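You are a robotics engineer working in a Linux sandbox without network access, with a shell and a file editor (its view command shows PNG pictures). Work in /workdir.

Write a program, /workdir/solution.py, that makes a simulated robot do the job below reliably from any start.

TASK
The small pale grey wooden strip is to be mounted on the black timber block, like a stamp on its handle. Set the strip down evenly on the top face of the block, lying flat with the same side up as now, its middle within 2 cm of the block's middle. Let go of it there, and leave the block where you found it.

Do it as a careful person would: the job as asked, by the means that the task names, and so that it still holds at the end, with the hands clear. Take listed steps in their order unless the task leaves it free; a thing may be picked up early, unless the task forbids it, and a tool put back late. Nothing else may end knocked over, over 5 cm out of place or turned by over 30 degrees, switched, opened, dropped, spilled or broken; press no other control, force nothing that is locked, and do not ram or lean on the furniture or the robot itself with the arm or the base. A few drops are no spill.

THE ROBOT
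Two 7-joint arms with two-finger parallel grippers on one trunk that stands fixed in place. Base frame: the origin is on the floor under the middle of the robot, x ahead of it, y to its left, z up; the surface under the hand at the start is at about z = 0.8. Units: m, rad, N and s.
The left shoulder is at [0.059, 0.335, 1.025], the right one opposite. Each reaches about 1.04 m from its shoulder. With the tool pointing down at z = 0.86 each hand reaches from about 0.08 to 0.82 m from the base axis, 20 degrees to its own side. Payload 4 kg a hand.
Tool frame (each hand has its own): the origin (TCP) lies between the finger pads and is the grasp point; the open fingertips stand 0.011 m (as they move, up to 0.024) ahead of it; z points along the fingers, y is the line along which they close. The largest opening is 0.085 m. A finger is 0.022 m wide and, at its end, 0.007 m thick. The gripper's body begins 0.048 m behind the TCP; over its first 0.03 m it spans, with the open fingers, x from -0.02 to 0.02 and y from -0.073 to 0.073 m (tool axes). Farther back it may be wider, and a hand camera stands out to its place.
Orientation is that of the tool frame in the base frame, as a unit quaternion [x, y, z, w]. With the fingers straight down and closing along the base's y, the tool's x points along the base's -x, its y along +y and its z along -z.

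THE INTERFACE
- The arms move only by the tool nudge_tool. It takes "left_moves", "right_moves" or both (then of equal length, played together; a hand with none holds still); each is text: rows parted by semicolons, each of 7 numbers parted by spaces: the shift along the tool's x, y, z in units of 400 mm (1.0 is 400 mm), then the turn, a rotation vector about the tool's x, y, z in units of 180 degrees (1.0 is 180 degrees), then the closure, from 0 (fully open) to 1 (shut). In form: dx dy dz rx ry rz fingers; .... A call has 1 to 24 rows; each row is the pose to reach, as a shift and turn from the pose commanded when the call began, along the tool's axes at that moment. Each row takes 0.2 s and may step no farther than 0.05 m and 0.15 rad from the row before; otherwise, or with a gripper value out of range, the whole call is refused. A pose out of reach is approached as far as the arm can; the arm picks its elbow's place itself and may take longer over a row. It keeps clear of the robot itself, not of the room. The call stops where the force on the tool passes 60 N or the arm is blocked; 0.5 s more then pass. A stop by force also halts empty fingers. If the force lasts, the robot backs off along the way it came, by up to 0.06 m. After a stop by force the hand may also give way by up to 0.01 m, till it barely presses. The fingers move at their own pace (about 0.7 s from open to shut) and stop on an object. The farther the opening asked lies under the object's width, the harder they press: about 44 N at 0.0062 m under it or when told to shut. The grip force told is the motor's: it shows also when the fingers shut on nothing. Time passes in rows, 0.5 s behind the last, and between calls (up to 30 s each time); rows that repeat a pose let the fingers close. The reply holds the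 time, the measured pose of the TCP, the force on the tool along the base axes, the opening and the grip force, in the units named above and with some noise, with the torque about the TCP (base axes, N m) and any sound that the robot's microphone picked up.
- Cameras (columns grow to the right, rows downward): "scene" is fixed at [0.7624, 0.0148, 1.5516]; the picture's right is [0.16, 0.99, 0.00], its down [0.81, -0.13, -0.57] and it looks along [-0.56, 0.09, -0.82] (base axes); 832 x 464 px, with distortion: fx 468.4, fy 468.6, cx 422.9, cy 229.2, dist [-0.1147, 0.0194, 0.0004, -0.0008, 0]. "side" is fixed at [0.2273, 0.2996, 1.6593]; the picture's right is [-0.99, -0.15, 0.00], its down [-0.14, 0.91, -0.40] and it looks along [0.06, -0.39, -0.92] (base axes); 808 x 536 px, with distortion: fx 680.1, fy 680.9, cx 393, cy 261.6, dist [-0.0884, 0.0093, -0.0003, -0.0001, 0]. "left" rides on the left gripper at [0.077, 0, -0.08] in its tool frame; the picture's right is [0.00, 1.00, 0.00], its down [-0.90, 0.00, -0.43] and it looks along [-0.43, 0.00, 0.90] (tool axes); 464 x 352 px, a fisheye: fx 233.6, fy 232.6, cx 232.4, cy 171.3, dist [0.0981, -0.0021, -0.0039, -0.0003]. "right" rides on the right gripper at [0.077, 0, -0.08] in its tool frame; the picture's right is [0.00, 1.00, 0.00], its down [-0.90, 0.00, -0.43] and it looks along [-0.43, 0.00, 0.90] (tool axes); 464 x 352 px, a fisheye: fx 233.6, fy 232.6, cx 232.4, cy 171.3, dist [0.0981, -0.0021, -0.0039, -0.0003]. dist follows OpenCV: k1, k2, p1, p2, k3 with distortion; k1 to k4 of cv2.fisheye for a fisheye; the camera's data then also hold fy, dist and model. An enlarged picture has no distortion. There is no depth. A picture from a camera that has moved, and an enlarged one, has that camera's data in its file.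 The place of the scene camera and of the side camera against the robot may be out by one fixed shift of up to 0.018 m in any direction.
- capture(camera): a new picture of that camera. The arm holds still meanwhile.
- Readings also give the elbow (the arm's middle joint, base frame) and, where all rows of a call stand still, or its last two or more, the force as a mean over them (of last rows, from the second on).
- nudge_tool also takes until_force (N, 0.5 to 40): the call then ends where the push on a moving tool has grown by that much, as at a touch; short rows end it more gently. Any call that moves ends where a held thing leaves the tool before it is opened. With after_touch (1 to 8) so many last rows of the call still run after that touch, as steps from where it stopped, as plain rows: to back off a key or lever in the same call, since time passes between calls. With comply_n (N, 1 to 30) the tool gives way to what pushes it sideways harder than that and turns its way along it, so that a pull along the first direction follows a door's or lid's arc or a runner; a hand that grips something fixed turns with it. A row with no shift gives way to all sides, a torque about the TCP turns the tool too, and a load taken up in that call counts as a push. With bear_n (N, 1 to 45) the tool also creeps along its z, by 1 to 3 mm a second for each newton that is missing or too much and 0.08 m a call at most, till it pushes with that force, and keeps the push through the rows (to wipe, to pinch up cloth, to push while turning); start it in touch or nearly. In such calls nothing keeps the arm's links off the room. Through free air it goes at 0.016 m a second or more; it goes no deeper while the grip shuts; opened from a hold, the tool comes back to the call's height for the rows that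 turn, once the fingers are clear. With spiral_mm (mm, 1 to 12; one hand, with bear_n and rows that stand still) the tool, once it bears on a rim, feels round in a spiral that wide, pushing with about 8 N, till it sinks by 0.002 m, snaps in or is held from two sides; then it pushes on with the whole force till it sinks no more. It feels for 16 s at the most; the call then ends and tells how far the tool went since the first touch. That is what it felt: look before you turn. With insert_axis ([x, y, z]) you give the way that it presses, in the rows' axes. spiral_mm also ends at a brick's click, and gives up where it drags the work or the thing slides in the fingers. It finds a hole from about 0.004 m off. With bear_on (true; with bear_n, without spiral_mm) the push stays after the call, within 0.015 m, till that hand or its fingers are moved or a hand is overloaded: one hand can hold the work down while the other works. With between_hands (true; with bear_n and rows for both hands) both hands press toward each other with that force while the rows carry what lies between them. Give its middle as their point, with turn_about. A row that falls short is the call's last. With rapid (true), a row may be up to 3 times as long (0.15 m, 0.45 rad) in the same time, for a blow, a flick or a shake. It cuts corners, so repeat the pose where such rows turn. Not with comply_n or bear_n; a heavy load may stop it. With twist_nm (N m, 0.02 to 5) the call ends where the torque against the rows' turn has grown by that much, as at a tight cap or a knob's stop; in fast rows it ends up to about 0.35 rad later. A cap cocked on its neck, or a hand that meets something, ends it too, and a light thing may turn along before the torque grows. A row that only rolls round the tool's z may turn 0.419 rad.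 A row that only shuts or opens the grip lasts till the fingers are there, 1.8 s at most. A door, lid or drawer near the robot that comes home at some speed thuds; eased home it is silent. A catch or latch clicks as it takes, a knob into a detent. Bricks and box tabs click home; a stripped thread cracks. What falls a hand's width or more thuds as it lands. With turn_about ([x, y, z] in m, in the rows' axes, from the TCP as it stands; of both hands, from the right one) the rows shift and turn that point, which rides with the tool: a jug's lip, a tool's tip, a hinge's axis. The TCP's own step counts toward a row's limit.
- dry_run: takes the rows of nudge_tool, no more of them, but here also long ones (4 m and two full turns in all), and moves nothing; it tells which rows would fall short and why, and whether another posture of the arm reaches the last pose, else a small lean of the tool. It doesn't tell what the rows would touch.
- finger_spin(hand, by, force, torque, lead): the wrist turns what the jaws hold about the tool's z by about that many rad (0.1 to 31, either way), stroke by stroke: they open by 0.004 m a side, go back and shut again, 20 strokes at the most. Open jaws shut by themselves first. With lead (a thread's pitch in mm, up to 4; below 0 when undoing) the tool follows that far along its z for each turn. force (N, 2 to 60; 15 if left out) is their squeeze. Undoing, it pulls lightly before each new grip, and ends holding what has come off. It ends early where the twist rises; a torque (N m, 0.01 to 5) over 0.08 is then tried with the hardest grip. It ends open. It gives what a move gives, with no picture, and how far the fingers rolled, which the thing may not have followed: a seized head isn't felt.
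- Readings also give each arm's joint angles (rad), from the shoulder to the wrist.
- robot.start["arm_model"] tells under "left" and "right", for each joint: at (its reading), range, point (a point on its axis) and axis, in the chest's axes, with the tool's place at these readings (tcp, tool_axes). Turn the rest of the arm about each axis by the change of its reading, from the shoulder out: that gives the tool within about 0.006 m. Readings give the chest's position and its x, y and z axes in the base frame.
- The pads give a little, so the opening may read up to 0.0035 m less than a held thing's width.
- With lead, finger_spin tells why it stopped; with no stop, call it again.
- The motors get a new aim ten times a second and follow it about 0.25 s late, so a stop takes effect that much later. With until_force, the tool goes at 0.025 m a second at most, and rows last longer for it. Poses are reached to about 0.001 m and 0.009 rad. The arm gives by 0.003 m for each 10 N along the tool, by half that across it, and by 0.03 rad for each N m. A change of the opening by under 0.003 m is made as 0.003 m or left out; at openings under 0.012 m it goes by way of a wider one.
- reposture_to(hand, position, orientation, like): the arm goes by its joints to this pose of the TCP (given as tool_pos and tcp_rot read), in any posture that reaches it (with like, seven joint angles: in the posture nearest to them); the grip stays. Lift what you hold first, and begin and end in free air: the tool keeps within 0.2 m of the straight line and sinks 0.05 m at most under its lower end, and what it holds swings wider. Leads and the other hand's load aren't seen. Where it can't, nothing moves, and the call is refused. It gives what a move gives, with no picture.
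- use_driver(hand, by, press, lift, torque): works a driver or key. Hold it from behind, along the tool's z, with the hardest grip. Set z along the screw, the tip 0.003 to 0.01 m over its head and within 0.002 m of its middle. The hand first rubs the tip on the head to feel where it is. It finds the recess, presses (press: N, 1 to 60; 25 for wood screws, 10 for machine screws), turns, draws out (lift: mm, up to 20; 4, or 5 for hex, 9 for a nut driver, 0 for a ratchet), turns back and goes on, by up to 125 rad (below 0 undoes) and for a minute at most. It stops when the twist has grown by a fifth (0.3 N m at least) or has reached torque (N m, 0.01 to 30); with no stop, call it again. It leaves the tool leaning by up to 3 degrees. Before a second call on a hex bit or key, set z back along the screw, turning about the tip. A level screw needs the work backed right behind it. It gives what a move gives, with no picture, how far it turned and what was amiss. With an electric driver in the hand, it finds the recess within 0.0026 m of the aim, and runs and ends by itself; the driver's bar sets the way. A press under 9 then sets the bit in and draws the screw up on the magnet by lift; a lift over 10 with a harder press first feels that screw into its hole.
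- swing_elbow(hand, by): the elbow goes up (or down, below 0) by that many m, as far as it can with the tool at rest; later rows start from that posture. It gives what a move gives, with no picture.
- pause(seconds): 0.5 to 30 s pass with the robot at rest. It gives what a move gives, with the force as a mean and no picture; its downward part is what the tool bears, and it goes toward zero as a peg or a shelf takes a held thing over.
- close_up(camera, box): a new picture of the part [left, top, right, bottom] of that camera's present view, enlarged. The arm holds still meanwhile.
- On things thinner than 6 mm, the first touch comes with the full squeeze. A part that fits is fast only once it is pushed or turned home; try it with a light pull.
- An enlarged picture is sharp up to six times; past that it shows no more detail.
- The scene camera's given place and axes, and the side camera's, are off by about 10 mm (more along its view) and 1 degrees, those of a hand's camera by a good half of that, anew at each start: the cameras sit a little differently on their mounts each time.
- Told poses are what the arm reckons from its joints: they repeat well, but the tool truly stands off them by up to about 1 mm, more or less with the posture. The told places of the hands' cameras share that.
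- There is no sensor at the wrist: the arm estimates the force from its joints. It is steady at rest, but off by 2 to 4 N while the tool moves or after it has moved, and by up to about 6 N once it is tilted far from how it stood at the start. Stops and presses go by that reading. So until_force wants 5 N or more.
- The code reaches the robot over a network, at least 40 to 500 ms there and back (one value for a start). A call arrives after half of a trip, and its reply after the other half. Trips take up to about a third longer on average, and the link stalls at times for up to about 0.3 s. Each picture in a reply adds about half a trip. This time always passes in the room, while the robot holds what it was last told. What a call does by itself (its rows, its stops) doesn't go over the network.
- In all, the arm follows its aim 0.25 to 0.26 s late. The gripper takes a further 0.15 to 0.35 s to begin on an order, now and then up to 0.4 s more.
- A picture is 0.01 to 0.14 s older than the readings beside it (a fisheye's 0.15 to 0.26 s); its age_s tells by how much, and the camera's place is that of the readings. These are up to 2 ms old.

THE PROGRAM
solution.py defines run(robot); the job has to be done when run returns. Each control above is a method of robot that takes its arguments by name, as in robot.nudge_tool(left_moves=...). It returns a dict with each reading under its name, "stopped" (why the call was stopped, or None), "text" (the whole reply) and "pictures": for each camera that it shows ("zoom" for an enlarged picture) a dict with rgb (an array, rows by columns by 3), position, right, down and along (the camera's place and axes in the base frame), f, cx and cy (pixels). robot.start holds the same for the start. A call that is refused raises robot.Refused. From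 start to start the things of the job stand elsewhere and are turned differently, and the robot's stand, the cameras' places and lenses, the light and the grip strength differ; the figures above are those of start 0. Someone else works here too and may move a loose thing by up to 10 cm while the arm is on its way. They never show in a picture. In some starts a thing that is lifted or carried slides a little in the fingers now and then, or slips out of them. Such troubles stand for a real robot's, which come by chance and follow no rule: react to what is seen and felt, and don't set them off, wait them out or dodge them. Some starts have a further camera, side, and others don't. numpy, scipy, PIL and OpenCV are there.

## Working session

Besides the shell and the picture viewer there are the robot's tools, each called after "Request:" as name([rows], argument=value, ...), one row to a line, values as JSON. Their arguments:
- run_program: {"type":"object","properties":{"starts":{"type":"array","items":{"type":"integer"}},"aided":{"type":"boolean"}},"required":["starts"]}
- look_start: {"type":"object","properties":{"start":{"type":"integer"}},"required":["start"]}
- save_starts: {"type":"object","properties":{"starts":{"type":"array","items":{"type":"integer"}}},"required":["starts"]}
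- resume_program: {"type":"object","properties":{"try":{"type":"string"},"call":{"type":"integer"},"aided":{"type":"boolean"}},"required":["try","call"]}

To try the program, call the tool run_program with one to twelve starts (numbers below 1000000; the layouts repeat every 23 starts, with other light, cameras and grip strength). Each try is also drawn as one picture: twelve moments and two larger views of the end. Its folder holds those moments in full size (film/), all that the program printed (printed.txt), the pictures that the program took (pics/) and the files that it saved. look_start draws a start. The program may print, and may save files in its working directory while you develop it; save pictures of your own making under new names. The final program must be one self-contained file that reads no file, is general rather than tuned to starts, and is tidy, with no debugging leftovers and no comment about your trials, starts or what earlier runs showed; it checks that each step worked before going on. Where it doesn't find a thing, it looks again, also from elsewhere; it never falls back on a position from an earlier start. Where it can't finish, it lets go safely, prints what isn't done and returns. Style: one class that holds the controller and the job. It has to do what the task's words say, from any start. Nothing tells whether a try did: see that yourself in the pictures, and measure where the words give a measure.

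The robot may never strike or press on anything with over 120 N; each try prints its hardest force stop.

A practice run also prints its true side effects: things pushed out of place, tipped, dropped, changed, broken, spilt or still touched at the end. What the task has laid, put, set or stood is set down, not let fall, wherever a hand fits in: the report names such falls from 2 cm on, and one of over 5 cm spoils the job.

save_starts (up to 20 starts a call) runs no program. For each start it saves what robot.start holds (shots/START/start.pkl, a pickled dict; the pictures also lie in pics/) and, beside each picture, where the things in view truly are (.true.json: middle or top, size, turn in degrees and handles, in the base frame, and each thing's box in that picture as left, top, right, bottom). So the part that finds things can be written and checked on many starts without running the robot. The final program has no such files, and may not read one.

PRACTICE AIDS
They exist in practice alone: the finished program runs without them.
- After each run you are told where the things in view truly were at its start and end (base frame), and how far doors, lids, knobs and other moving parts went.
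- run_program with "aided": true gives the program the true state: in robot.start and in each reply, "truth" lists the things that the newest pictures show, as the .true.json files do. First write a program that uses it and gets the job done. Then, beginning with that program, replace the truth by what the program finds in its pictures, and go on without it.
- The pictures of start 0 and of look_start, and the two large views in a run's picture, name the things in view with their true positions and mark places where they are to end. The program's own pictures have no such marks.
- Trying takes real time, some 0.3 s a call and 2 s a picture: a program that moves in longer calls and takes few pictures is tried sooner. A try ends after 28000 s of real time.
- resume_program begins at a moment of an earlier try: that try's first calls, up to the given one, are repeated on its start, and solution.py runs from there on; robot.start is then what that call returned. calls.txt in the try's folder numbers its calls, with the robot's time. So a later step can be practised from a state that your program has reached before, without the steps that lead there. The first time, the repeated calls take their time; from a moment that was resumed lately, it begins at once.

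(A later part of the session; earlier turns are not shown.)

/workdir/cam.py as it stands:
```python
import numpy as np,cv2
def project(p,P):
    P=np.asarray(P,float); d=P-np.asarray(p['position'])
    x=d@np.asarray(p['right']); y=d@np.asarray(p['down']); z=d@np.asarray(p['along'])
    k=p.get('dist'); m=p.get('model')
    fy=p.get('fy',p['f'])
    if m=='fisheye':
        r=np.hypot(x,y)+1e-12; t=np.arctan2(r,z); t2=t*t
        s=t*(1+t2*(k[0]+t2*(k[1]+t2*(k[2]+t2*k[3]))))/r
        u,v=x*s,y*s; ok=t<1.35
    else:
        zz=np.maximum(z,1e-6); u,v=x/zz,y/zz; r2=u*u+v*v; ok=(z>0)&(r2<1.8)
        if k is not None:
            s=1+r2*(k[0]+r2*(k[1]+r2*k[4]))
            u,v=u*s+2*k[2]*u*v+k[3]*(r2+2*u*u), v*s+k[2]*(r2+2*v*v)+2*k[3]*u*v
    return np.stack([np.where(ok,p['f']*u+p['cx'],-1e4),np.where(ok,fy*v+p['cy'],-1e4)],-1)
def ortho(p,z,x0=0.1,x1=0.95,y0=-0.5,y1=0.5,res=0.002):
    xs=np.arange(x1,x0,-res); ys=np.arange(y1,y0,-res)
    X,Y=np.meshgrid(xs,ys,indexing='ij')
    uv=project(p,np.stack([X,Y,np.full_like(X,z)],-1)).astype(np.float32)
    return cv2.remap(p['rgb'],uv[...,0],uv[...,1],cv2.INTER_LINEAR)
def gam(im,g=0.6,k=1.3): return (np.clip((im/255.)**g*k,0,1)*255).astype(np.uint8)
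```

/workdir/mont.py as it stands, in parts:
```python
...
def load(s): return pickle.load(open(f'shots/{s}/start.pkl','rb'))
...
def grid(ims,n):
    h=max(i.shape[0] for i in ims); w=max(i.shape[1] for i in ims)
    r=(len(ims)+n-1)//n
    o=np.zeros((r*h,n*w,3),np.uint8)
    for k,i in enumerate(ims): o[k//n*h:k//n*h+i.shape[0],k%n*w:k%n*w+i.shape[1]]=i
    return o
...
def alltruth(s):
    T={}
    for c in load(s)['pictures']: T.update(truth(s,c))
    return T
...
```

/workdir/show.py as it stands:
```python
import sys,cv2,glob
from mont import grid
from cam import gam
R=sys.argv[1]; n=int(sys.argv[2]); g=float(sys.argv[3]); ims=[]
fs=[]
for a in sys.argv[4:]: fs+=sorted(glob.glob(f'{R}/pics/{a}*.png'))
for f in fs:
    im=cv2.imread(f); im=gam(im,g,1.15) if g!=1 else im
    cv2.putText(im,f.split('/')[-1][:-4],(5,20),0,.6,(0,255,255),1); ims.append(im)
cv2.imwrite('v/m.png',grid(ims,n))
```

```bash
cd /workdir; R=runs/004_start3; grep '^go' $R/printed.txt | cut -c1-220; cat > hand.py <<'E'
import pickle,sys,numpy as np,cv2
from cam import *
from mont import grid
from scipy.spatial.transform import Rotation as Rot
L=pickle.load(open('runs/004_start3/log.pkl','rb'))
SP=[(0,.015,.012,.013),(0,-.015,.012,.013),(0,.035,-.028,.016),(0,-.035,-.028,.016),(0,.053,-.068,.02),(0,-.053,-.068,.02),(0,0,-.10,.045),(0,0,-.17,.047),(0,0,-.24,.047),(0,0,-.31,.085),(.085,0,-.09,.028),(.065,.025,-.15,.028),(.065,-.025,-.15,.028),(-.045,0,-.085,.03)]
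ims=[]
for l in L:
    if l['tag']!='hand': continue
    p=l['pic']; im=gam(p['rgb'],.6,1.1)[...,::-1].copy()
    t=np.array(l['last']['left_tool_pos']); R=Rot.from_quat(l['last']['left_tcp_rot']).as_matrix()
    k=1.8; im=cv2.resize(im,None,fx=k,fy=k,interpolation=cv2.INTER_CUBIC)
    for sp in SP:
        c=t+R@np.array(sp[:3]); uv=project(p,c)*k; r=sp[3]*p['f']/((c-p['position'])@p['along'])*k
        cv2.circle(im,tuple(uv.astype(int)),int(r),(0,0,255),1)
    ims.append(im)
cv2.imwrite('v/m1.png',grid(ims,2))
E
python3 hand.py; ls $R/pics | grep png | tr '\n' ' '; python3 show.py $R 4 0.7 0[2-9]*left
```

```text
go right [ 0.24  -0.178  1.08 ] [180.   0.   0.] err [-0.0003 -0.0002  0.0001] 0.0028 None 1.6 [1.0, -0.3, 0.4] 0.0852 0.0 [0.077, -0.195, -0.482, 1.895, -0.091, 1.421, 2.606]
go right [ 0.22 -0.4   1.08] [180.   0.   0.] err [-0.001   0.0004 -0.0006] 0.0035 None 3.8 [0.9, 0.6, 0.8] 0.0852 0.1 [0.55, -0.457, 0.529, 2.025, 0.223, 1.522, 3.063]
go left [0.36 0.15 0.9 ] [-150.    0.    0.] err [-0.0005  0.0001  0.0002] 0.0072 None 6.5 [2.2, 1.3, -0.3] 0.0852 0.0 [0.168, 0.335, -0.466, 2.03, 0.202, 0.817, 1.873]
go left [0.36 0.15 0.9 ] [-110.    0.    0.] err [ 0.0005 -0.0003 -0.0003] 0.009 None 9.2 [1.1, 1.8, 0.9] 0.0173 0.0 [0.3, 0.323, -0.302, 2.023, 0.134, 0.82, 1.236]
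go left [0.36 0.15 0.9 ] [-20.   0.   0.] err [ 0.0003 -0.0001  0.0002] 0.0045 None 13.2 [-1.0, 0.0, 2.4] 0.0173 0.0 [0.557, 0.293, 0.028, 2.042, -0.012, 0.803, -0.173]
go left [0.36 0.15 0.9 ] [70.  0.  0.] err [0.0001 0.0001 0.0001] 0.0046 None 17.2 [-0.1, 2.3, 0.7] 0.0379 0.1 [0.853, 0.304, 0.401, 2.053, -0.166, 0.815, -1.578]
go left [0.36 0.15 0.9 ] [70.  0.  0.] err [-0.0001 -0.0001  0.    ] 0.0064 None 18.9 [-0.1, 3.0, 0.9] 0.06 0.1 [0.857, 0.307, 0.403, 2.046, -0.161, 0.826, -1.585]
go left [0.36 0.15 0.9 ] [70.  0.  0.] err [-0.0001  0.      0.0001] 0.0046 None 20.4 [-0.4, 2.3, 0.5] 0.042 0.0 [0.853, 0.302, 0.401, 2.053, -0.164, 0.815, -1.58]
go left [0.36 0.15 0.9 ] [70.  0.  0.] err [-0.0001 -0.0001  0.0001] 0.0046 None 22.0 [-0.3, 2.2, 0.6] 0.0341 0.0 [0.853, 0.302, 0.401, 2.053, -0.164, 0.815, -1.58]
go left [0.36 0.15 0.9 ] [70.  0.  0.] err [-0.0004  0.0001 -0.0007] 0.01 None 23.6 [-0.1, 1.9, 1.5] 0.0 17.0 [0.866, 0.307, 0.405, 2.051, -0.152, 0.815, -1.597]
go left [0.36 0.15 0.9 ] [70.  0.  0.] err [ 0.0002 -0.0007  0.0005] 0.0046 None 25.1 [0.1, 1.4, 0.0] 0.0379 0.0 [0.855, 0.302, 0.401, 2.051, -0.164, 0.817, -1.58]
go left [0.334 0.058 0.88 ] [12.  0.  0.] err [-0.0005  0.0009 -0.0007] 0.0083 None 27.8 [1.7, 1.8, 1.8] 0.0379 0.1 [0.864, 0.403, 0.11, 1.957, -0.052, 0.791, -0.934]
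go left [0.334 0.058 0.827] [12.  0.  0.] err [ 0.      0.0003 -0.0002] 0.0073 None 29.8 [1.5, -0.9, 2.4] 0.0379 0.1 [0.84, 0.504, 0.089, 2.021, -0.084, 0.62, -0.902]
go left [0.334 0.058 0.827] [12.  0.  0.] err [ 0.0003 -0.0005  0.0003] 0.0041 None 30.9 [0.7, 0.0, 1.4] 0.0156 15.1 [0.853, 0.504, 0.098, 2.021, -0.077, 0.618, -0.915]
go left [0.334 0.058 0.88 ] [12.  0.  0.] err [-0.0001 -0.0006  0.0003] 0.0045 None 32.2 [0.1, 0.9, -0.8] 0.0156 14.8 [0.864, 0.398, 0.11, 1.962, -0.056, 0.782, -0.932]
go left [ 0.348 -0.093  0.9  ] [11.  0.  0.] err [-0.0008  0.0002 -0.0005] 0.0064 None 34.0 [1.8, 0.9, 0.8] 0.0156 15.0 [1.023, 0.609, 0.087, 1.501, -0.063, 1.037, -1.107]
go left [ 0.348 -0.093  0.872] [11.  0.  0.] err [0.0009 0.0007 0.0006] 0.0063 None 35.0 [0.2, 0.9, 1.4] 0.0156 14.5 [1.019, 0.644, 0.087, 1.532, -0.068, 0.969, -1.107]
go left [ 0.348 -0.093  0.855] [11.  0.  0.] err [ 0.0001 -0.0006  0.0081] 0.0076 stopped in row 9 (left hand): the force on the tool changed by as much as was asked; the commanded pose now lies on the row's line, as far
go left [ 0.348 -0.094  0.863] [11.  0.  0.] err [0.0001 0.     0.    ] 0.007 None 39.0 [1.2, -0.3, 1.6] 0.0389 0.0 [1.019, 0.658, 0.084, 1.541, -0.066, 0.944, -1.101]
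go left [ 0.348 -0.094  0.923] [11.  0.  0.] err [0.0001 0.0006 0.0006] 0.0071 None 40.3 [0.6, 1.9, 1.3] 0.0389 0.1 [1.031, 0.583, 0.096, 1.461, -0.052, 1.101, -1.124]
000_left.png 000_right.png 000_scene.png 000_side.png 005_zoom.png 007_zoom.png 010_zoom.png 012_zoom.png 020_left.png 022_left.png 024_zoom.png 027_left.png 028_zoom.png 030_left.png 032_left.png 034_left.png 037_left.png 039_left.png 041_left.png 042_zoom.png 
```

View /workdir/v/m1.png

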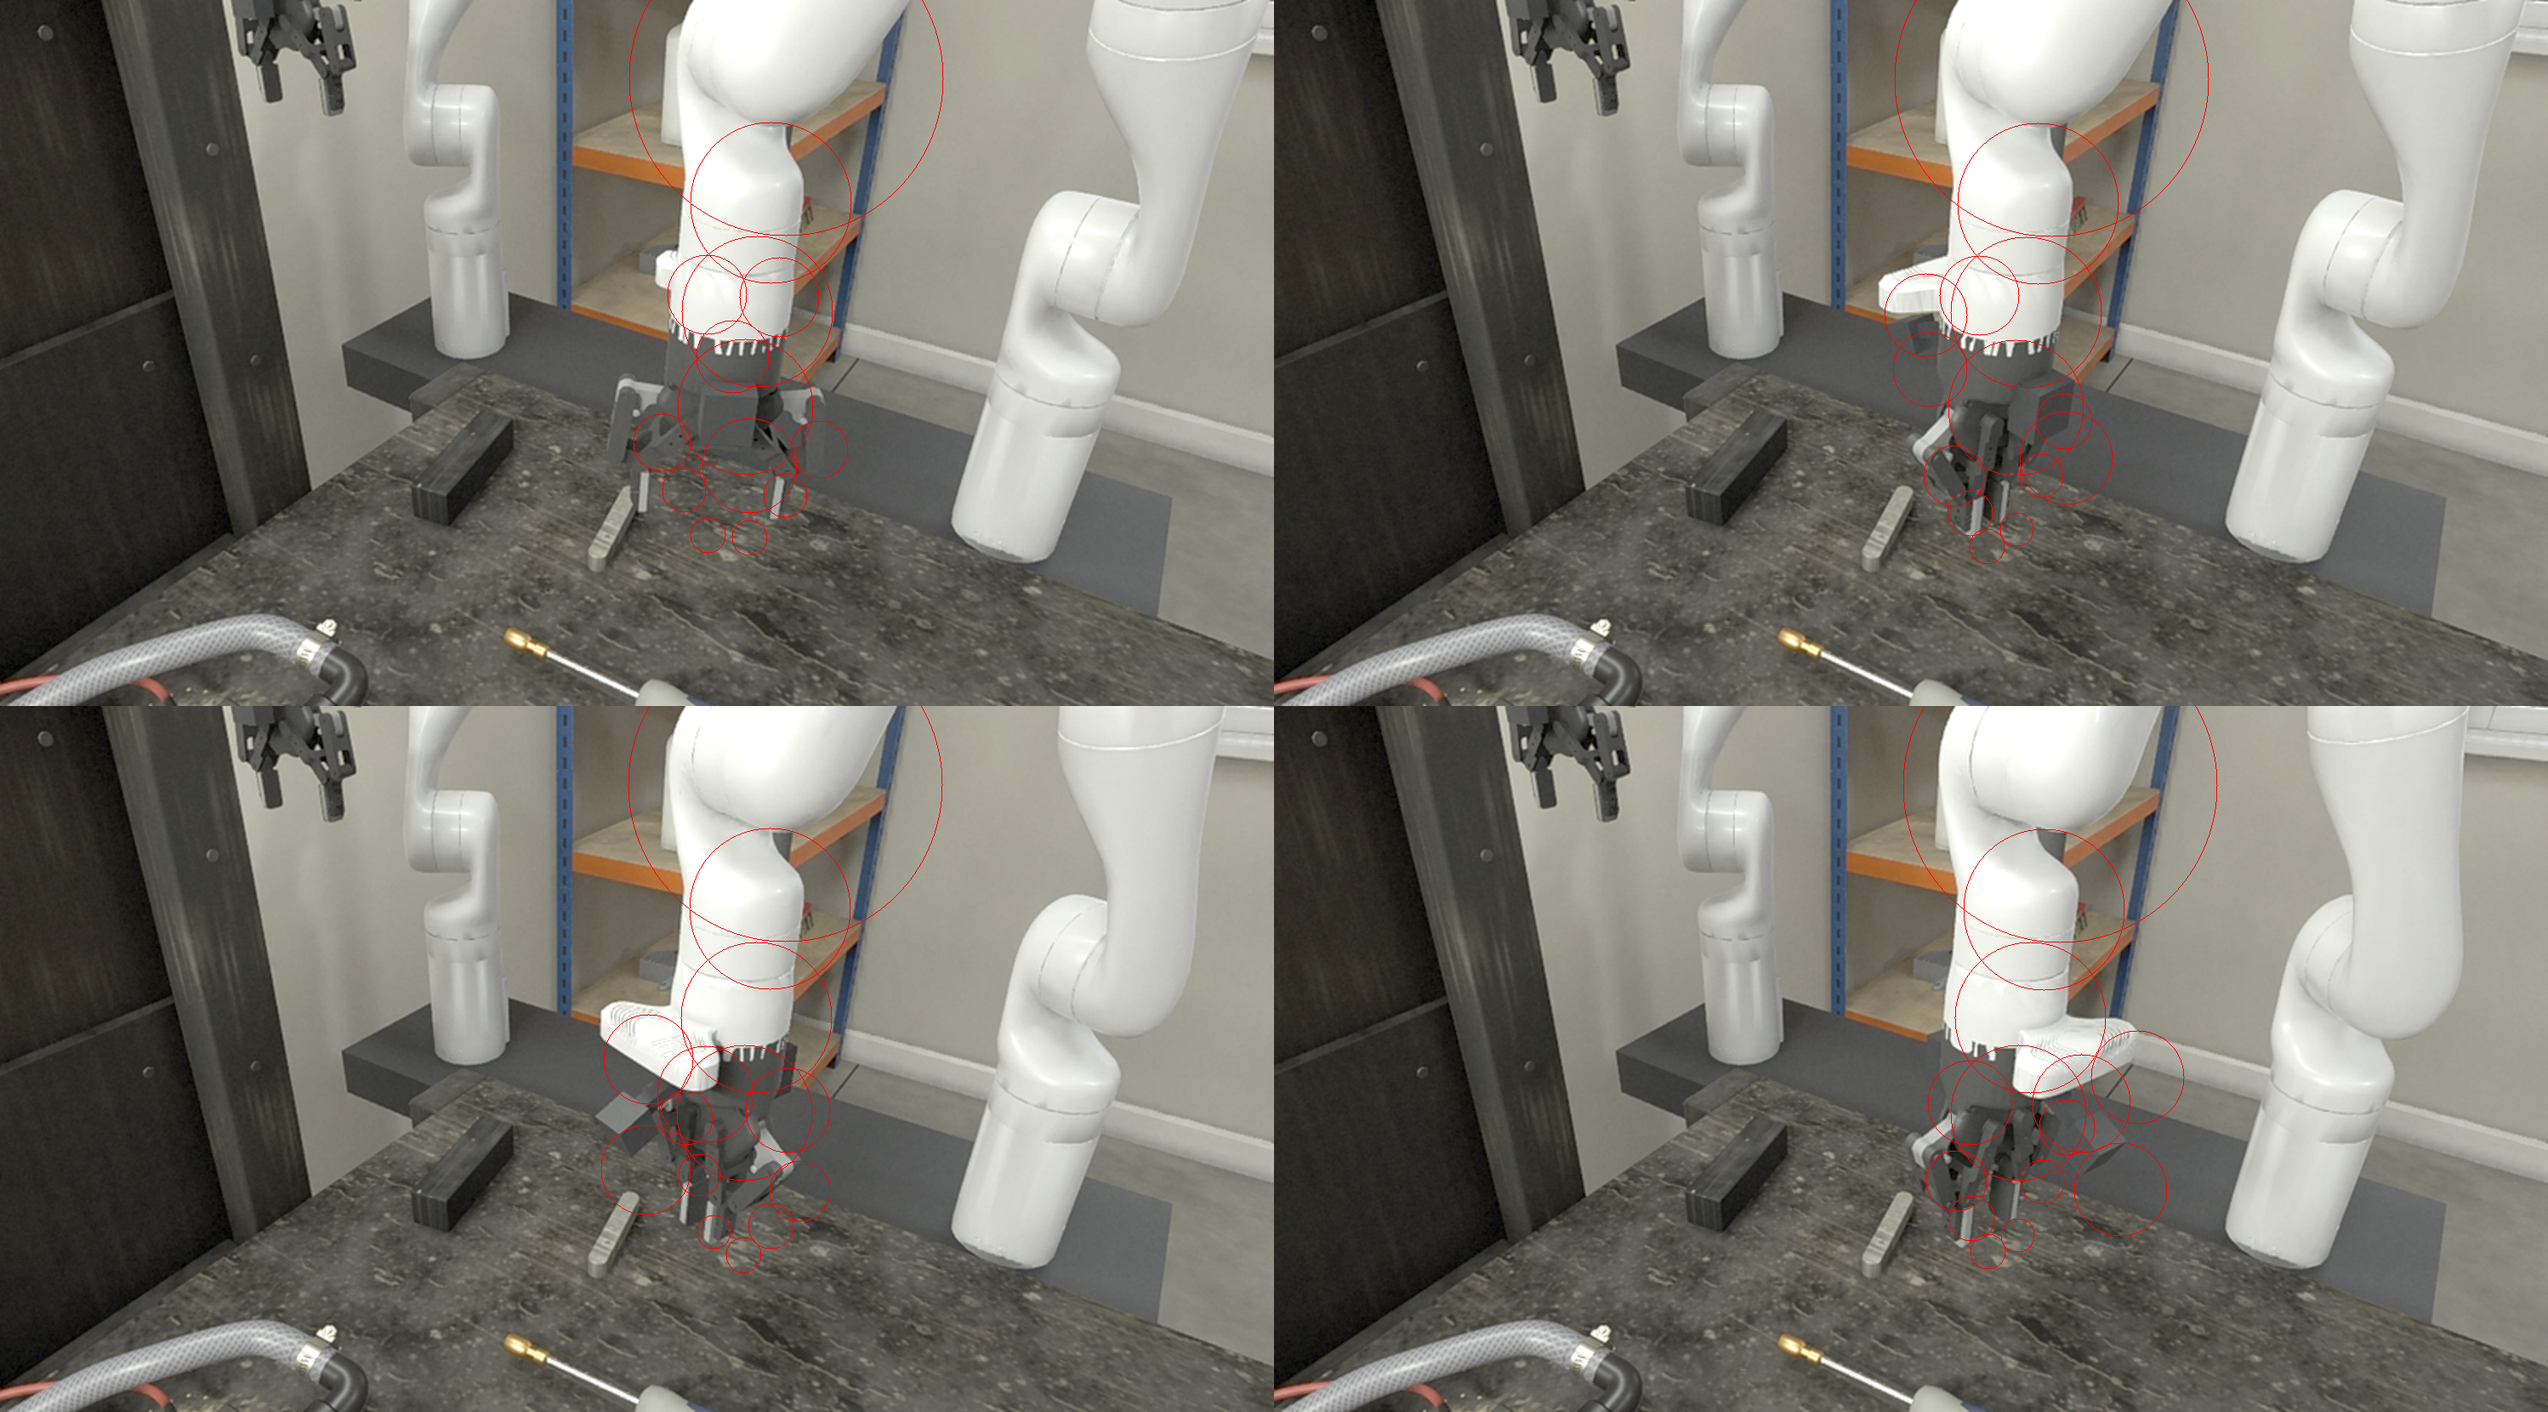

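View /workdir/v/m.png

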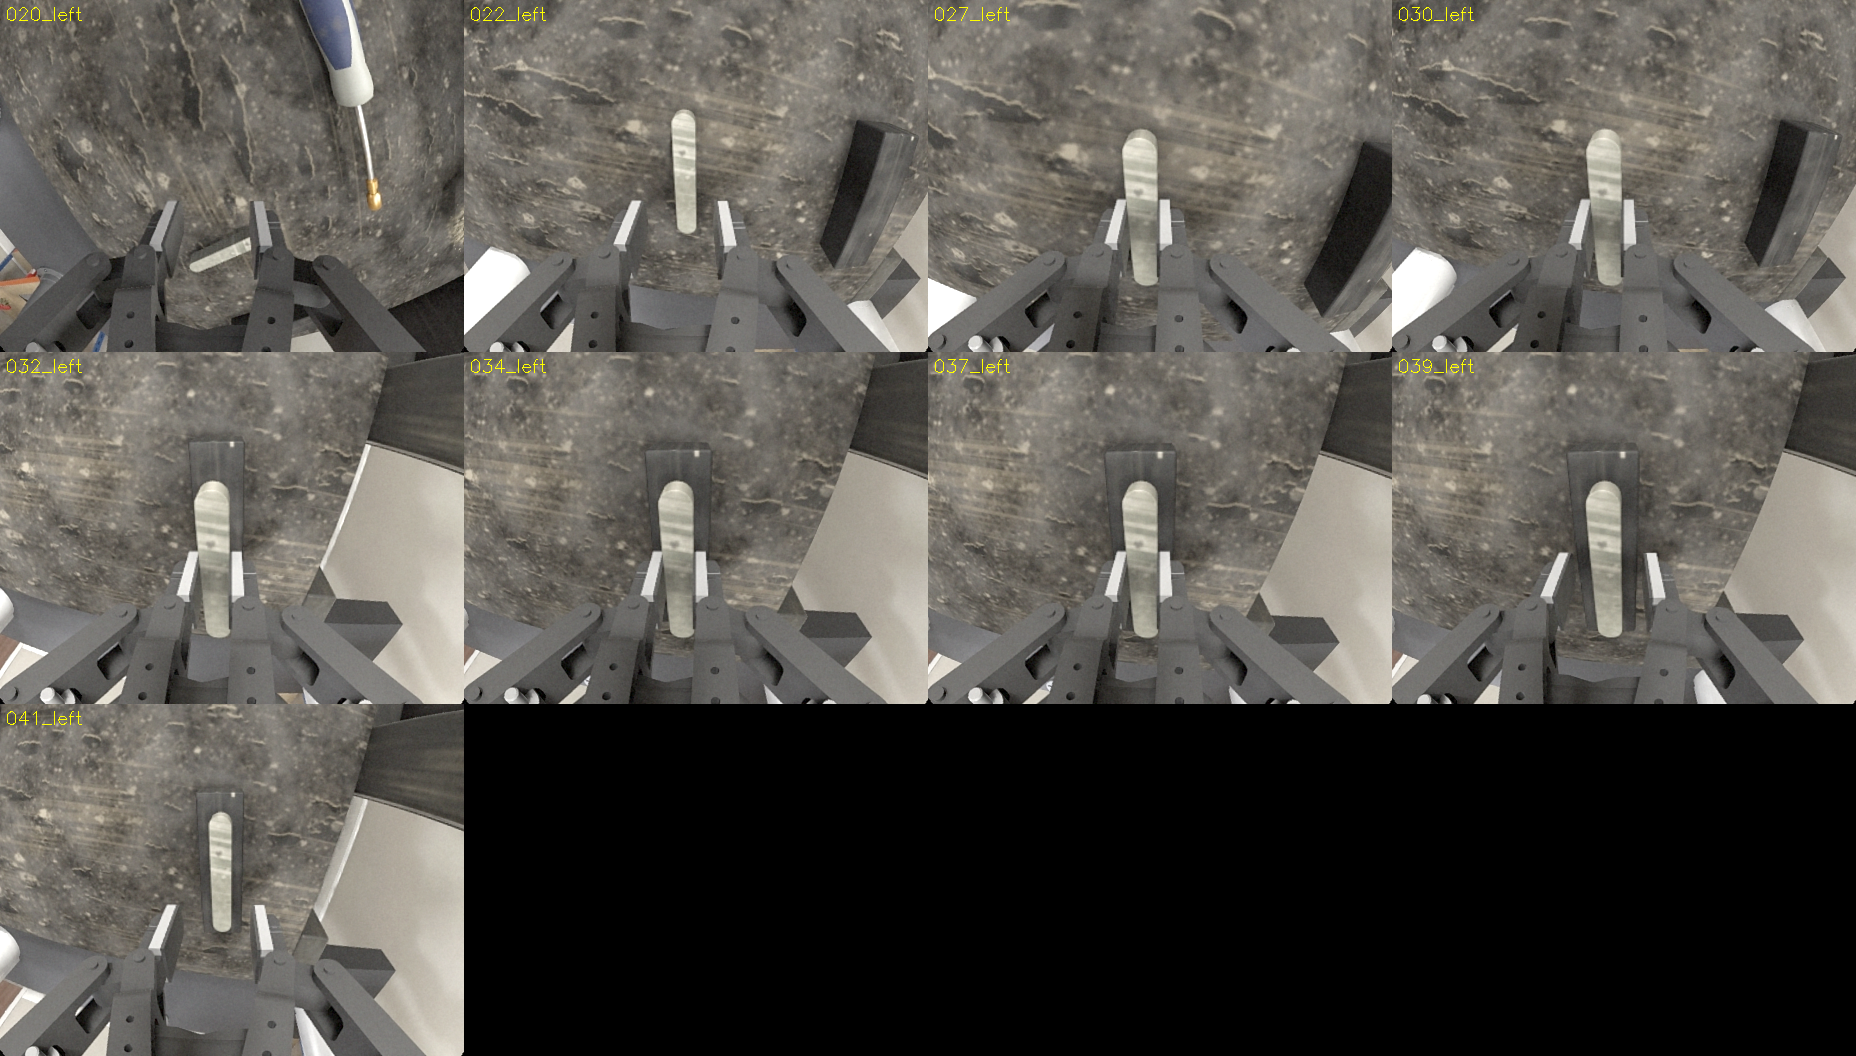

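```bash
cd /workdir; cat > plan.py <<'E'
import numpy as np
from scipy.spatial.transform import Rotation as Rot
HAND=np.array([(0,.016,.010,.014),(0,-.016,.010,.014),(0,.03,-.028,.018),(0,-.03,-.028,.018),(0,.05,-.07,.018),(0,-.05,-.07,.018),(0,0,-.11,.04),(0,0,-.18,.04),(0,0,-.25,.05),(0,0,-.31,.08),(.085,0,-.095,.025),(.06,.03,-.15,.022),(.06,-.03,-.15,.022),(-.045,0,-.085,.028)])
SH=np.array([.059,.335,1.025])
def ori(g,pitch=0,roll=0):
    return Rot.from_euler('ZXY',[g,roll,-pitch]).as_matrix()@np.diag([1.,-1.,-1.])
def clear(p,R,wall):
    c=p+HAND[:,:3]@R.T
    dx=wall[0]-c[:,0]; dy=c[:,1]-wall[1]
    d=np.where((dx>0)&(dy>0),np.hypot(dx,dy),np.maximum(dx,dy))
    return (d-HAND[:,3]).min()
def reach(p,R): return np.linalg.norm(p-0.31*R[:,2]-SH)
def viewpose(t,wall,dist=0.2,margin=0.04):
    best=None
    az=np.arctan2(t[1]-SH[1],t[0]-SH[0])
    for g in az+np.radians(np.arange(-60,61,15)):
        for pit in np.radians(np.arange(0,56,5)):
            R=ori(g,pit)
            for look in np.radians([20,10,0,-5]):
                ray=R@np.array([-np.sin(look),0,np.cos(look)])
                p=t-dist*ray-R@np.array([.077,0,-.08])
                if clear(p,R,wall)<margin or reach(p,R)>0.70 or p[2]<0.9: continue
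                c=np.arccos(-ray[2])+0.3*abs(g-az)+0.3*pit+0.5*abs(look-0.3)
                if best is None or c<best[0]: best=(c,p,[g,pit])
    return best
if __name__=='__main__':
    from mont import *
    for s in range(23):
        T=alltruth(s); o=OFF[s%23]; wall=(0.415+o[0],-0.205+o[1]); b=T['timber offcut']; out=[]
        for rolls in ([0],[0,-4,4,-8,8]):
            best=None
            for mis in range(-90,91,3):
                for k in (0,180):
                    g=(b['yaw']+mis+k+200)%360-200
                    if not -170<g<100: continue
                    for pit in range(0,46,5):
                      for ro in rolls:
                        R=ori(*np.radians([g,pit,ro])); p=np.r_[b['centre'][:2],0.863]
                        cl=clear(p,R,wall); r=reach(p+[0,0,.02],R)
                        if cl<0.02 or r>0.71: continue
                        c=abs(mis)+0.4*pit+0.02*abs(g+45)+abs(ro)
                        if best is None or c<best[0]: best=(round(c),'mis',mis,'g',g,'pit',pit,ro,round(float(cl),3),round(float(r),3))
            out.append(best)
        v=viewpose(np.r_[b['centre'][:2],.836],wall)
        print(s,*out,np.round(v[1],2),np.degrees(v[2]).round())
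E
python3 plan.py
```

```text
0 (1, 'mis', 0, 'g', -12.0, 'pit', 0, 0, 0.069, 0.622) (1, 'mis', 0, 'g', -12.0, 'pit', 0, 0, 0.069, 0.622) [ 0.47 -0.02  0.94] [-41.  10.]
1 (29, 'mis', 12, 'g', -117.0, 'pit', 40, 0, 0.024, 0.705) (27, 'mis', 3, 'g', -126.0, 'pit', 35, 8, 0.024, 0.702) [ 0.54 -0.16  0.93] [-62.  25.]
2 (5, 'mis', 0, 'g', -10.0, 'pit', 10, 0, 0.026, 0.545) (5, 'mis', 0, 'g', -10.0, 'pit', 10, 0, 0.026, 0.545) [ 0.32 -0.08  0.94] [-58.  10.]
3 (1, 'mis', 0, 'g', 11.0, 'pit', 0, 0, 0.051, 0.543) (1, 'mis', 0, 'g', 11.0, 'pit', 0, 0, 0.051, 0.543) [ 0.31 -0.04  0.94] [-56.  10.]
4 (2, 'mis', 0, 'g', -126.0, 'pit', 0, 0, 0.047, 0.639) (2, 'mis', 0, 'g', -126.0, 'pit', 0, 0, 0.047, 0.639) [ 0.48 -0.02  0.94] [-40.  10.]
5 (1, 'mis', 0, 'g', -13.0, 'pit', 0, 0, 0.07, 0.568) (1, 'mis', 0, 'g', -13.0, 'pit', 0, 0, 0.07, 0.568) [ 0.33 -0.06  0.94] [-56.  10.]
6 (2, 'mis', 0, 'g', 41.0, 'pit', 0, 0, 0.077, 0.603) (2, 'mis', 0, 'g', 41.0, 'pit', 0, 0, 0.077, 0.603) [ 0.45 -0.01  0.94] [-41.  10.]
7 (1, 'mis', 0, 'g', -16.0, 'pit', 0, 0, 0.042, 0.621) (1, 'mis', 0, 'g', -16.0, 'pit', 0, 0, 0.042, 0.621) [ 0.39 -0.08  0.94] [-52.  10.]
8 (1, 'mis', 0, 'g', 23.0, 'pit', 0, 0, 0.12, 0.605) (1, 'mis', 0, 'g', 23.0, 'pit', 0, 0, 0.12, 0.605) [0.48 0.03 0.94] [-36.  10.]
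9 (0, 'mis', 0, 'g', -28.0, 'pit', 0, 0, 0.07, 0.547) (0, 'mis', 0, 'g', -28.0, 'pit', 0, 0, 0.07, 0.547) [ 0.36 -0.01  0.94] [-49.  10.]
10 (1, 'mis', 0, 'g', -72.0, 'pit', 0, 0, 0.048, 0.612) (1, 'mis', 0, 'g', -72.0, 'pit', 0, 0, 0.048, 0.612) [ 0.41 -0.06  0.94] [-48.  10.]
11 (0, 'mis', 0, 'g', -28.0, 'pit', 0, 0, 0.072, 0.68) (0, 'mis', 0, 'g', -28.0, 'pit', 0, 0, 0.072, 0.68) [ 0.54 -0.02  0.94] [-36.  10.]
12 (1, 'mis', 0, 'g', 20.0, 'pit', 0, 0, 0.079, 0.609) (1, 'mis', 0, 'g', 20.0, 'pit', 0, 0, 0.079, 0.609) [ 0.46 -0.01  0.94] [-41.  10.]
13 (13, 'mis', 0, 'g', -75.0, 'pit', 30, 0, 0.029, 0.531) (13, 'mis', 0, 'g', -75.0, 'pit', 30, 0, 0.029, 0.531) [ 0.43 -0.13  0.94] [-51.  10.]
14 (3, 'mis', 0, 'g', -8.0, 'pit', 5, 0, 0.025, 0.569) (3, 'mis', 0, 'g', -8.0, 'pit', 5, 0, 0.025, 0.569) [ 0.36 -0.06  0.94] [-52.  10.]
15 (5, 'mis', 0, 'g', 18.0, 'pit', 10, 0, 0.039, 0.704) (5, 'mis', 0, 'g', 18.0, 'pit', 10, 0, 0.039, 0.704) [ 0.57 -0.09  0.93] [-40.  20.]
16 (1, 'mis', 0, 'g', -98.0, 'pit', 0, 0, 0.021, 0.606) (1, 'mis', 0, 'g', -98.0, 'pit', 0, 0, 0.021, 0.606) [0.47 0.01 0.94] [-38.  10.]
17 (10, 'mis', 0, 'g', -124.0, 'pit', 20, 0, 0.021, 0.658) (10, 'mis', 0, 'g', -124.0, 'pit', 20, 0, 0.021, 0.658) [ 0.45 -0.12  0.94] [-50.  10.]
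18 (82, 'mis', -66, 'g', -52.0, 'pit', 40, 0, 0.02, 0.702) (82, 'mis', -66, 'g', -52.0, 'pit', 40, 0, 0.02, 0.702) [ 0.64 -0.26  0.93] [-46.  30.]
19 (2, 'mis', 0, 'g', -131.0, 'pit', 0, 0, 0.052, 0.596) (2, 'mis', 0, 'g', -131.0, 'pit', 0, 0, 0.052, 0.596) [ 0.44 -0.03  0.93] [-44.  20.]
20 (26, 'mis', -12, 'g', -25.0, 'pit', 35, 0, 0.02, 0.523) (26, 'mis', -12, 'g', -25.0, 'pit', 35, 0, 0.02, 0.523) [ 0.42 -0.13  0.94] [-52.  15.]
21 (1, 'mis', 0, 'g', -81.0, 'pit', 0, 0, 0.219, 0.568) (1, 'mis', 0, 'g', -81.0, 'pit', 0, 0, 0.219, 0.568) [0.5  0.15 0.94] [-23.  10.]
22 (3, 'mis', 0, 'g', 89.0, 'pit', 0, 0, 0.028, 0.61) (3, 'mis', 0, 'g', 89.0, 'pit', 0, 0, 0.028, 0.61) [ 0.46 -0.01  0.94] [-41.  10.]/workdir/plan.py:23: RuntimeWarning: invalid value encountered in arccos
  c=np.arccos(-ray[2])+0.3*abs(g-az)+0.3*pit+0.5*abs(look-0.3)
```

```bash
cd /workdir; cat > collect.py <<'E'
import numpy as np, pickle
from scipy.spatial.transform import Rotation as Rot
D=np.radians
HAND=np.array([(0,.016,.010,.014),(0,-.016,.010,.014),(0,.03,-.028,.018),(0,-.03,-.028,.018),(0,.05,-.07,.018),(0,-.05,-.07,.018),(0,0,-.11,.04),(0,0,-.18,.04),(0,0,-.25,.05),(0,0,-.31,.08),(.085,0,-.095,.025),(.06,.03,-.15,.022),(.06,-.03,-.15,.022),(-.045,0,-.085,.028)])
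SH=np.array([.059,.335,1.025])
def axes(q):
    q=np.asarray(q,float); h,t=q[...,3],q[...,4]; ch,sh,ct,st=np.cos(h),np.sin(h),np.cos(t),np.sin(t)
    return np.stack([np.stack([ch*ct,sh*ct,st],-1),np.stack([sh,-ch,0*h],-1),np.stack([ch*st,sh*st,-ct],-1)],-1)
def clear(q,wall):
    c=q[...,None,:3]+np.einsum('...ij,kj->...ki',axes(q),HAND[:,:3])
    dx=wall[0]-c[...,0]; dy=c[...,1]-wall[1]
    return (np.where((dx>0)&(dy>0),np.hypot(dx,dy),np.maximum(dx,dy))-HAND[:,3]).min(-1)
def joints(q):
    R=axes(q); z=R[...,2]; w=q[...,:3]-.31*z-SH; d=np.linalg.norm(w,axis=-1); u=w/d[...,None]
    n=np.array([0,0,1.])-u*u[...,2:]; n/=np.linalg.norm(n,axis=-1,keepdims=True)
    a=(.421**2-.314**2+d*d)/(2*d); h=np.sqrt(np.maximum(.421**2-a*a,0))
    f=w-a[...,None]*u-h[...,None]*n; f/=np.linalg.norm(f,axis=-1,keepdims=True)
    q6=np.arccos((f*z).sum(-1)); q7=np.arctan2(-(f*R[...,1]).sum(-1),(f*R[...,0]).sum(-1))
    rough=np.arctan2(w[...,1],w[...,0])-q[...,3]
    q7=rough+(q7-rough+np.pi)%(2*np.pi)-np.pi
    return d,q6,q7
def reach(q):
    d,q6,q7=joints(q)
    return (d>.27)&(d<.712)&(q6>.3)&(q6<1.9)&(abs(q7)<2.9)
def grid(*a): return [x.ravel() for x in np.meshgrid(*a,indexing='ij')]
class P:
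    def __init__(s,robot):
        s.r=robot; s.last=robot.start; s.grip={'left':0.,'right':0.}; s.log=[]
        s.q={h:np.r_[robot.start[h+'_tool_pos'],-np.pi,0] for h in s.grip}
        s.T={}; s.upd(robot.start); s.wall=np.array([.41,-.15])
        s.log.append(dict(pic=robot.start['pictures']['left'],tag='start',last={k:v for k,v in s.last.items() if k not in('pictures','truth')},truth=robot.start['truth'],q=s.q['left'].copy()))
    def upd(s,r):
        for t in r.get('truth',[]): s.T[t['name']]=t
    def pose(s,h): return np.array(s.last[h+'_tool_pos']),Rot.from_quat(s.last[h+'_tcp_rot']).as_matrix()
    def txt(s,rows): return '; '.join(' '.join('%.5f'%v for v in r) for r in rows)
    def line(s,pts,step):
        W=[]
        for a,b in zip(pts,pts[1:]):
            n=max(1,int(np.ceil(max(np.linalg.norm((b-a)[:3])/step,np.linalg.norm((b-a)[3:])/0.125))))
            W+=list(np.linspace(a,b,n+1)[1:])
        return np.array(W)
    def go(s,*pts,h='left',g=None,hold=2,step=0.035,**kw):
        if g is not None: s.grip[h]=g
        pts=[s.q[h]]+[np.array(p,float) for p in pts]
        W=list(s.line(pts,step)); W+=[W[-1]]*hold
        while W:
            q,Q=s.pose(h); part,W=W[:22],W[22:]
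            rows=[np.r_[Q.T@(a[:3]-q)/0.4,Rot.from_matrix(Q.T@axes(a)).as_rotvec()/np.pi,s.grip[h]] for a in part]
            s.last=s.r.nudge_tool(**{h+'_moves':s.txt(rows)},**kw)
            if s.last['stopped']: break
        q,Q=s.pose(h); t=pts[-1]; s.q[h]=np.r_[q,t[3:]]; s.upd(s.last)
        print('go',h,np.round(t[:3],3),np.round(np.degrees(t[3:])),'err',np.round(q-t[:3],4),round(Rot.from_matrix(Q.T@axes(t)).magnitude(),3),(s.last['stopped'] or '')[:150],s.last['clock'],s.last[h+'_contact_force'],s.last[h+'_finger_gap'],s.last[h+'_grip_force'],s.last[h+'_joint angles'],np.round(joints(t),2),[l for l in s.last['text'].split('\n') if 'sound' in l or 'hear' in l or 'short' in l])
    def travel(s,b,**kw):
        a=s.q['left']; b=np.array(b,float); need=min(.04,clear(a,s.wall),clear(b,s.wall))-.003
        def inward(q,k):
            v=SH[:2]-q[:2]; return q+np.r_[v/np.linalg.norm(v)*k,0,0,0]
        for ka,kb in sorted(((i,j) for i in (0,.05,.1,.2,-.08) for j in (0,.05,.1,.2,-.08)),key=lambda k:abs(k[0])+abs(k[1])):
            pts=[inward(a,ka),inward(b,kb),b]; W=s.line([a]+pts,.02)
            if clear(W,s.wall).min()>=need and reach(W[2:]).all(): break
        else: print('NO PATH'); pts=[b]
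        print('path',ka,kb); s.go(*pts,**kw)
    def cap(s,tag,box=None):
        r=s.r.capture(camera='left') if box is None else s.r.close_up(camera='left',box=[int(b) for b in box])
        s.upd(r)
        s.log.append(dict(pic=list(r['pictures'].values())[0],tag=tag,last={k:v for k,v in s.last.items() if k not in('pictures','truth')},truth=r.get('truth'),q=s.q['left'].copy()))
        print('   ',tag,[(t['name'][:6],t['centre'],t['yaw'],t['tilt']) for t in r['truth'] if t['name'] in('wooden packer','timber offcut')])
    def save(s): pickle.dump(s.log,open('log.pkl','wb'))
    def park(s):
        p=s.q['right']
        s.go([0.24,p[1],1.08,-np.pi,0],[0.22,min(p[1],-0.40),1.08,-np.pi-.4,0],h='right',hold=0)
    def view(s,t,dist,want,slant=0):
        az=np.arctan2(t[1]-SH[1],t[0]-SH[0])
        g,pit,look=grid(az+D(np.arange(-120,121,15)),D(np.arange(0,56,5)),D([15,10,5,0]))
        q=np.zeros((len(g),5)); q[:,3]=g; q[:,4]=pit; R=axes(q)
        ray=np.einsum('nij,nj->ni',R,np.stack([-np.sin(look),0*look,np.cos(look)],1))
        q[:,:3]=t-dist*ray-R@np.array([.077,0,-.08])
        c=np.linalg.norm(ray-[0,0,-1],axis=1)+0.4*abs(g-az-want)+0.2*pit+0.5*abs(look-0.2)
        c[(clear(q,s.wall)<.04)|~reach(q)|(q[:,2]<.92)]=99
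        return q[c.argmin()]
def run(robot):
    s=P(robot)
    try: job(s)
    finally: s.save()
def job(s):
    s.park()
    s.go([.40,.12,1.06,D(-160),0],g=.55); s.cap('V1')
    s.go([.42,.16,1.06,D(-90),D(25)]); s.cap('V2')
    s.go([.42,.10,1.06,D(-15),D(15)]); s.cap('V3')
    nd=s.T['pump outlet clamp screw']['centre']; s.wall=np.array([nd[0]-.584+.415,nd[1]+.006-.205]); print('wall',s.wall)
    s.travel(s.view(np.r_[s.wall+[.06,.1],.8],.33,0.3)); s.cap('V4')
    b=s.T['timber offcut']
    s.travel(s.view(np.r_[b['centre'][:2],.836],.21,0.6)); s.cap('B1')
    s.travel(s.view(np.r_[b['centre'][:2],.836],.21,-0.6)); s.cap('B2')
    st=s.T['wooden packer']
    s.travel(s.view(np.r_[st['centre'][:2],.816],.22,0)); s.cap('S1')
    for attempt in range(2):
        b=s.T['timber offcut']; st=s.T['wooden packer']
        mis,k,pit,k2=grid(np.arange(-90,91,3),[-360,-180,0,180],np.arange(0,46,5),[-360,-180,0])
        Q=np.zeros((len(mis),5)); Q[:,:3]=np.r_[b['centre'][:2],.863]; Q[:,3]=D(b['yaw']+mis+k); Q[:,4]=D(pit)
        G=Q.copy(); G[:,:3]=np.r_[st['centre'][:2],.827]; G[:,3]=D(st['yaw']%180-78+k2)
        for X in (Q,G):
            X[:,:2]-=axes(X)[:,:2,2]*.018; X[:,2]+=.0235*(np.cos(X[:,4])-1)+.011*np.sin(X[:,4])
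        up=np.array([0,0,.05,0,0])
        c=abs(mis)+.4*pit+np.degrees(.02*abs(Q[:,3]+.8)+.02*abs(G[:,3]+.8))
        c[~(reach(Q)&reach(Q+up)&reach(G)&reach(G+up)&(clear(Q,s.wall)>.02)&(clear(G,s.wall)>.02))]=1e9
        i=c.argmin(); Q,G=Q[i],G[i]; print('plan',c[i],mis[i],pit[i],np.degrees([G[3],Q[3]]))
        s.travel(G+up*1.4); s.cap('S2')
        if np.hypot(*(np.array(s.T['wooden packer']['centre'])-st['centre'])[:2])<.003: break
    s.go(G,step=.006,until_force=8)
    s.go(G,g=1,hold=0); s.cap('G0')
    s.go(G+up,step=.02); s.cap('G1')
    s.travel(Q+up*.7,step=.025); s.cap('H1')
    if s.last['left_finger_gap']<.01: return
    b2=s.T['timber offcut']
    if np.hypot(*(np.array(b2['centre'])-b['centre'])[:2])>.003: return
    s.go(Q+up*.2,step=.006,until_force=8); s.cap('H2')
    s.go(Q-up*.15,step=.0015,hold=0,until_force=5)
    s.go(s.q['left'],g=.55,hold=0); s.cap('R0')
    s.go(Q+up); s.cap('R1')
    s.travel(s.view(np.r_[b['centre'][:2],.836],.21,0)); s.cap('R2')
E
cp collect.py solution.py
```

```text
(no output)
```

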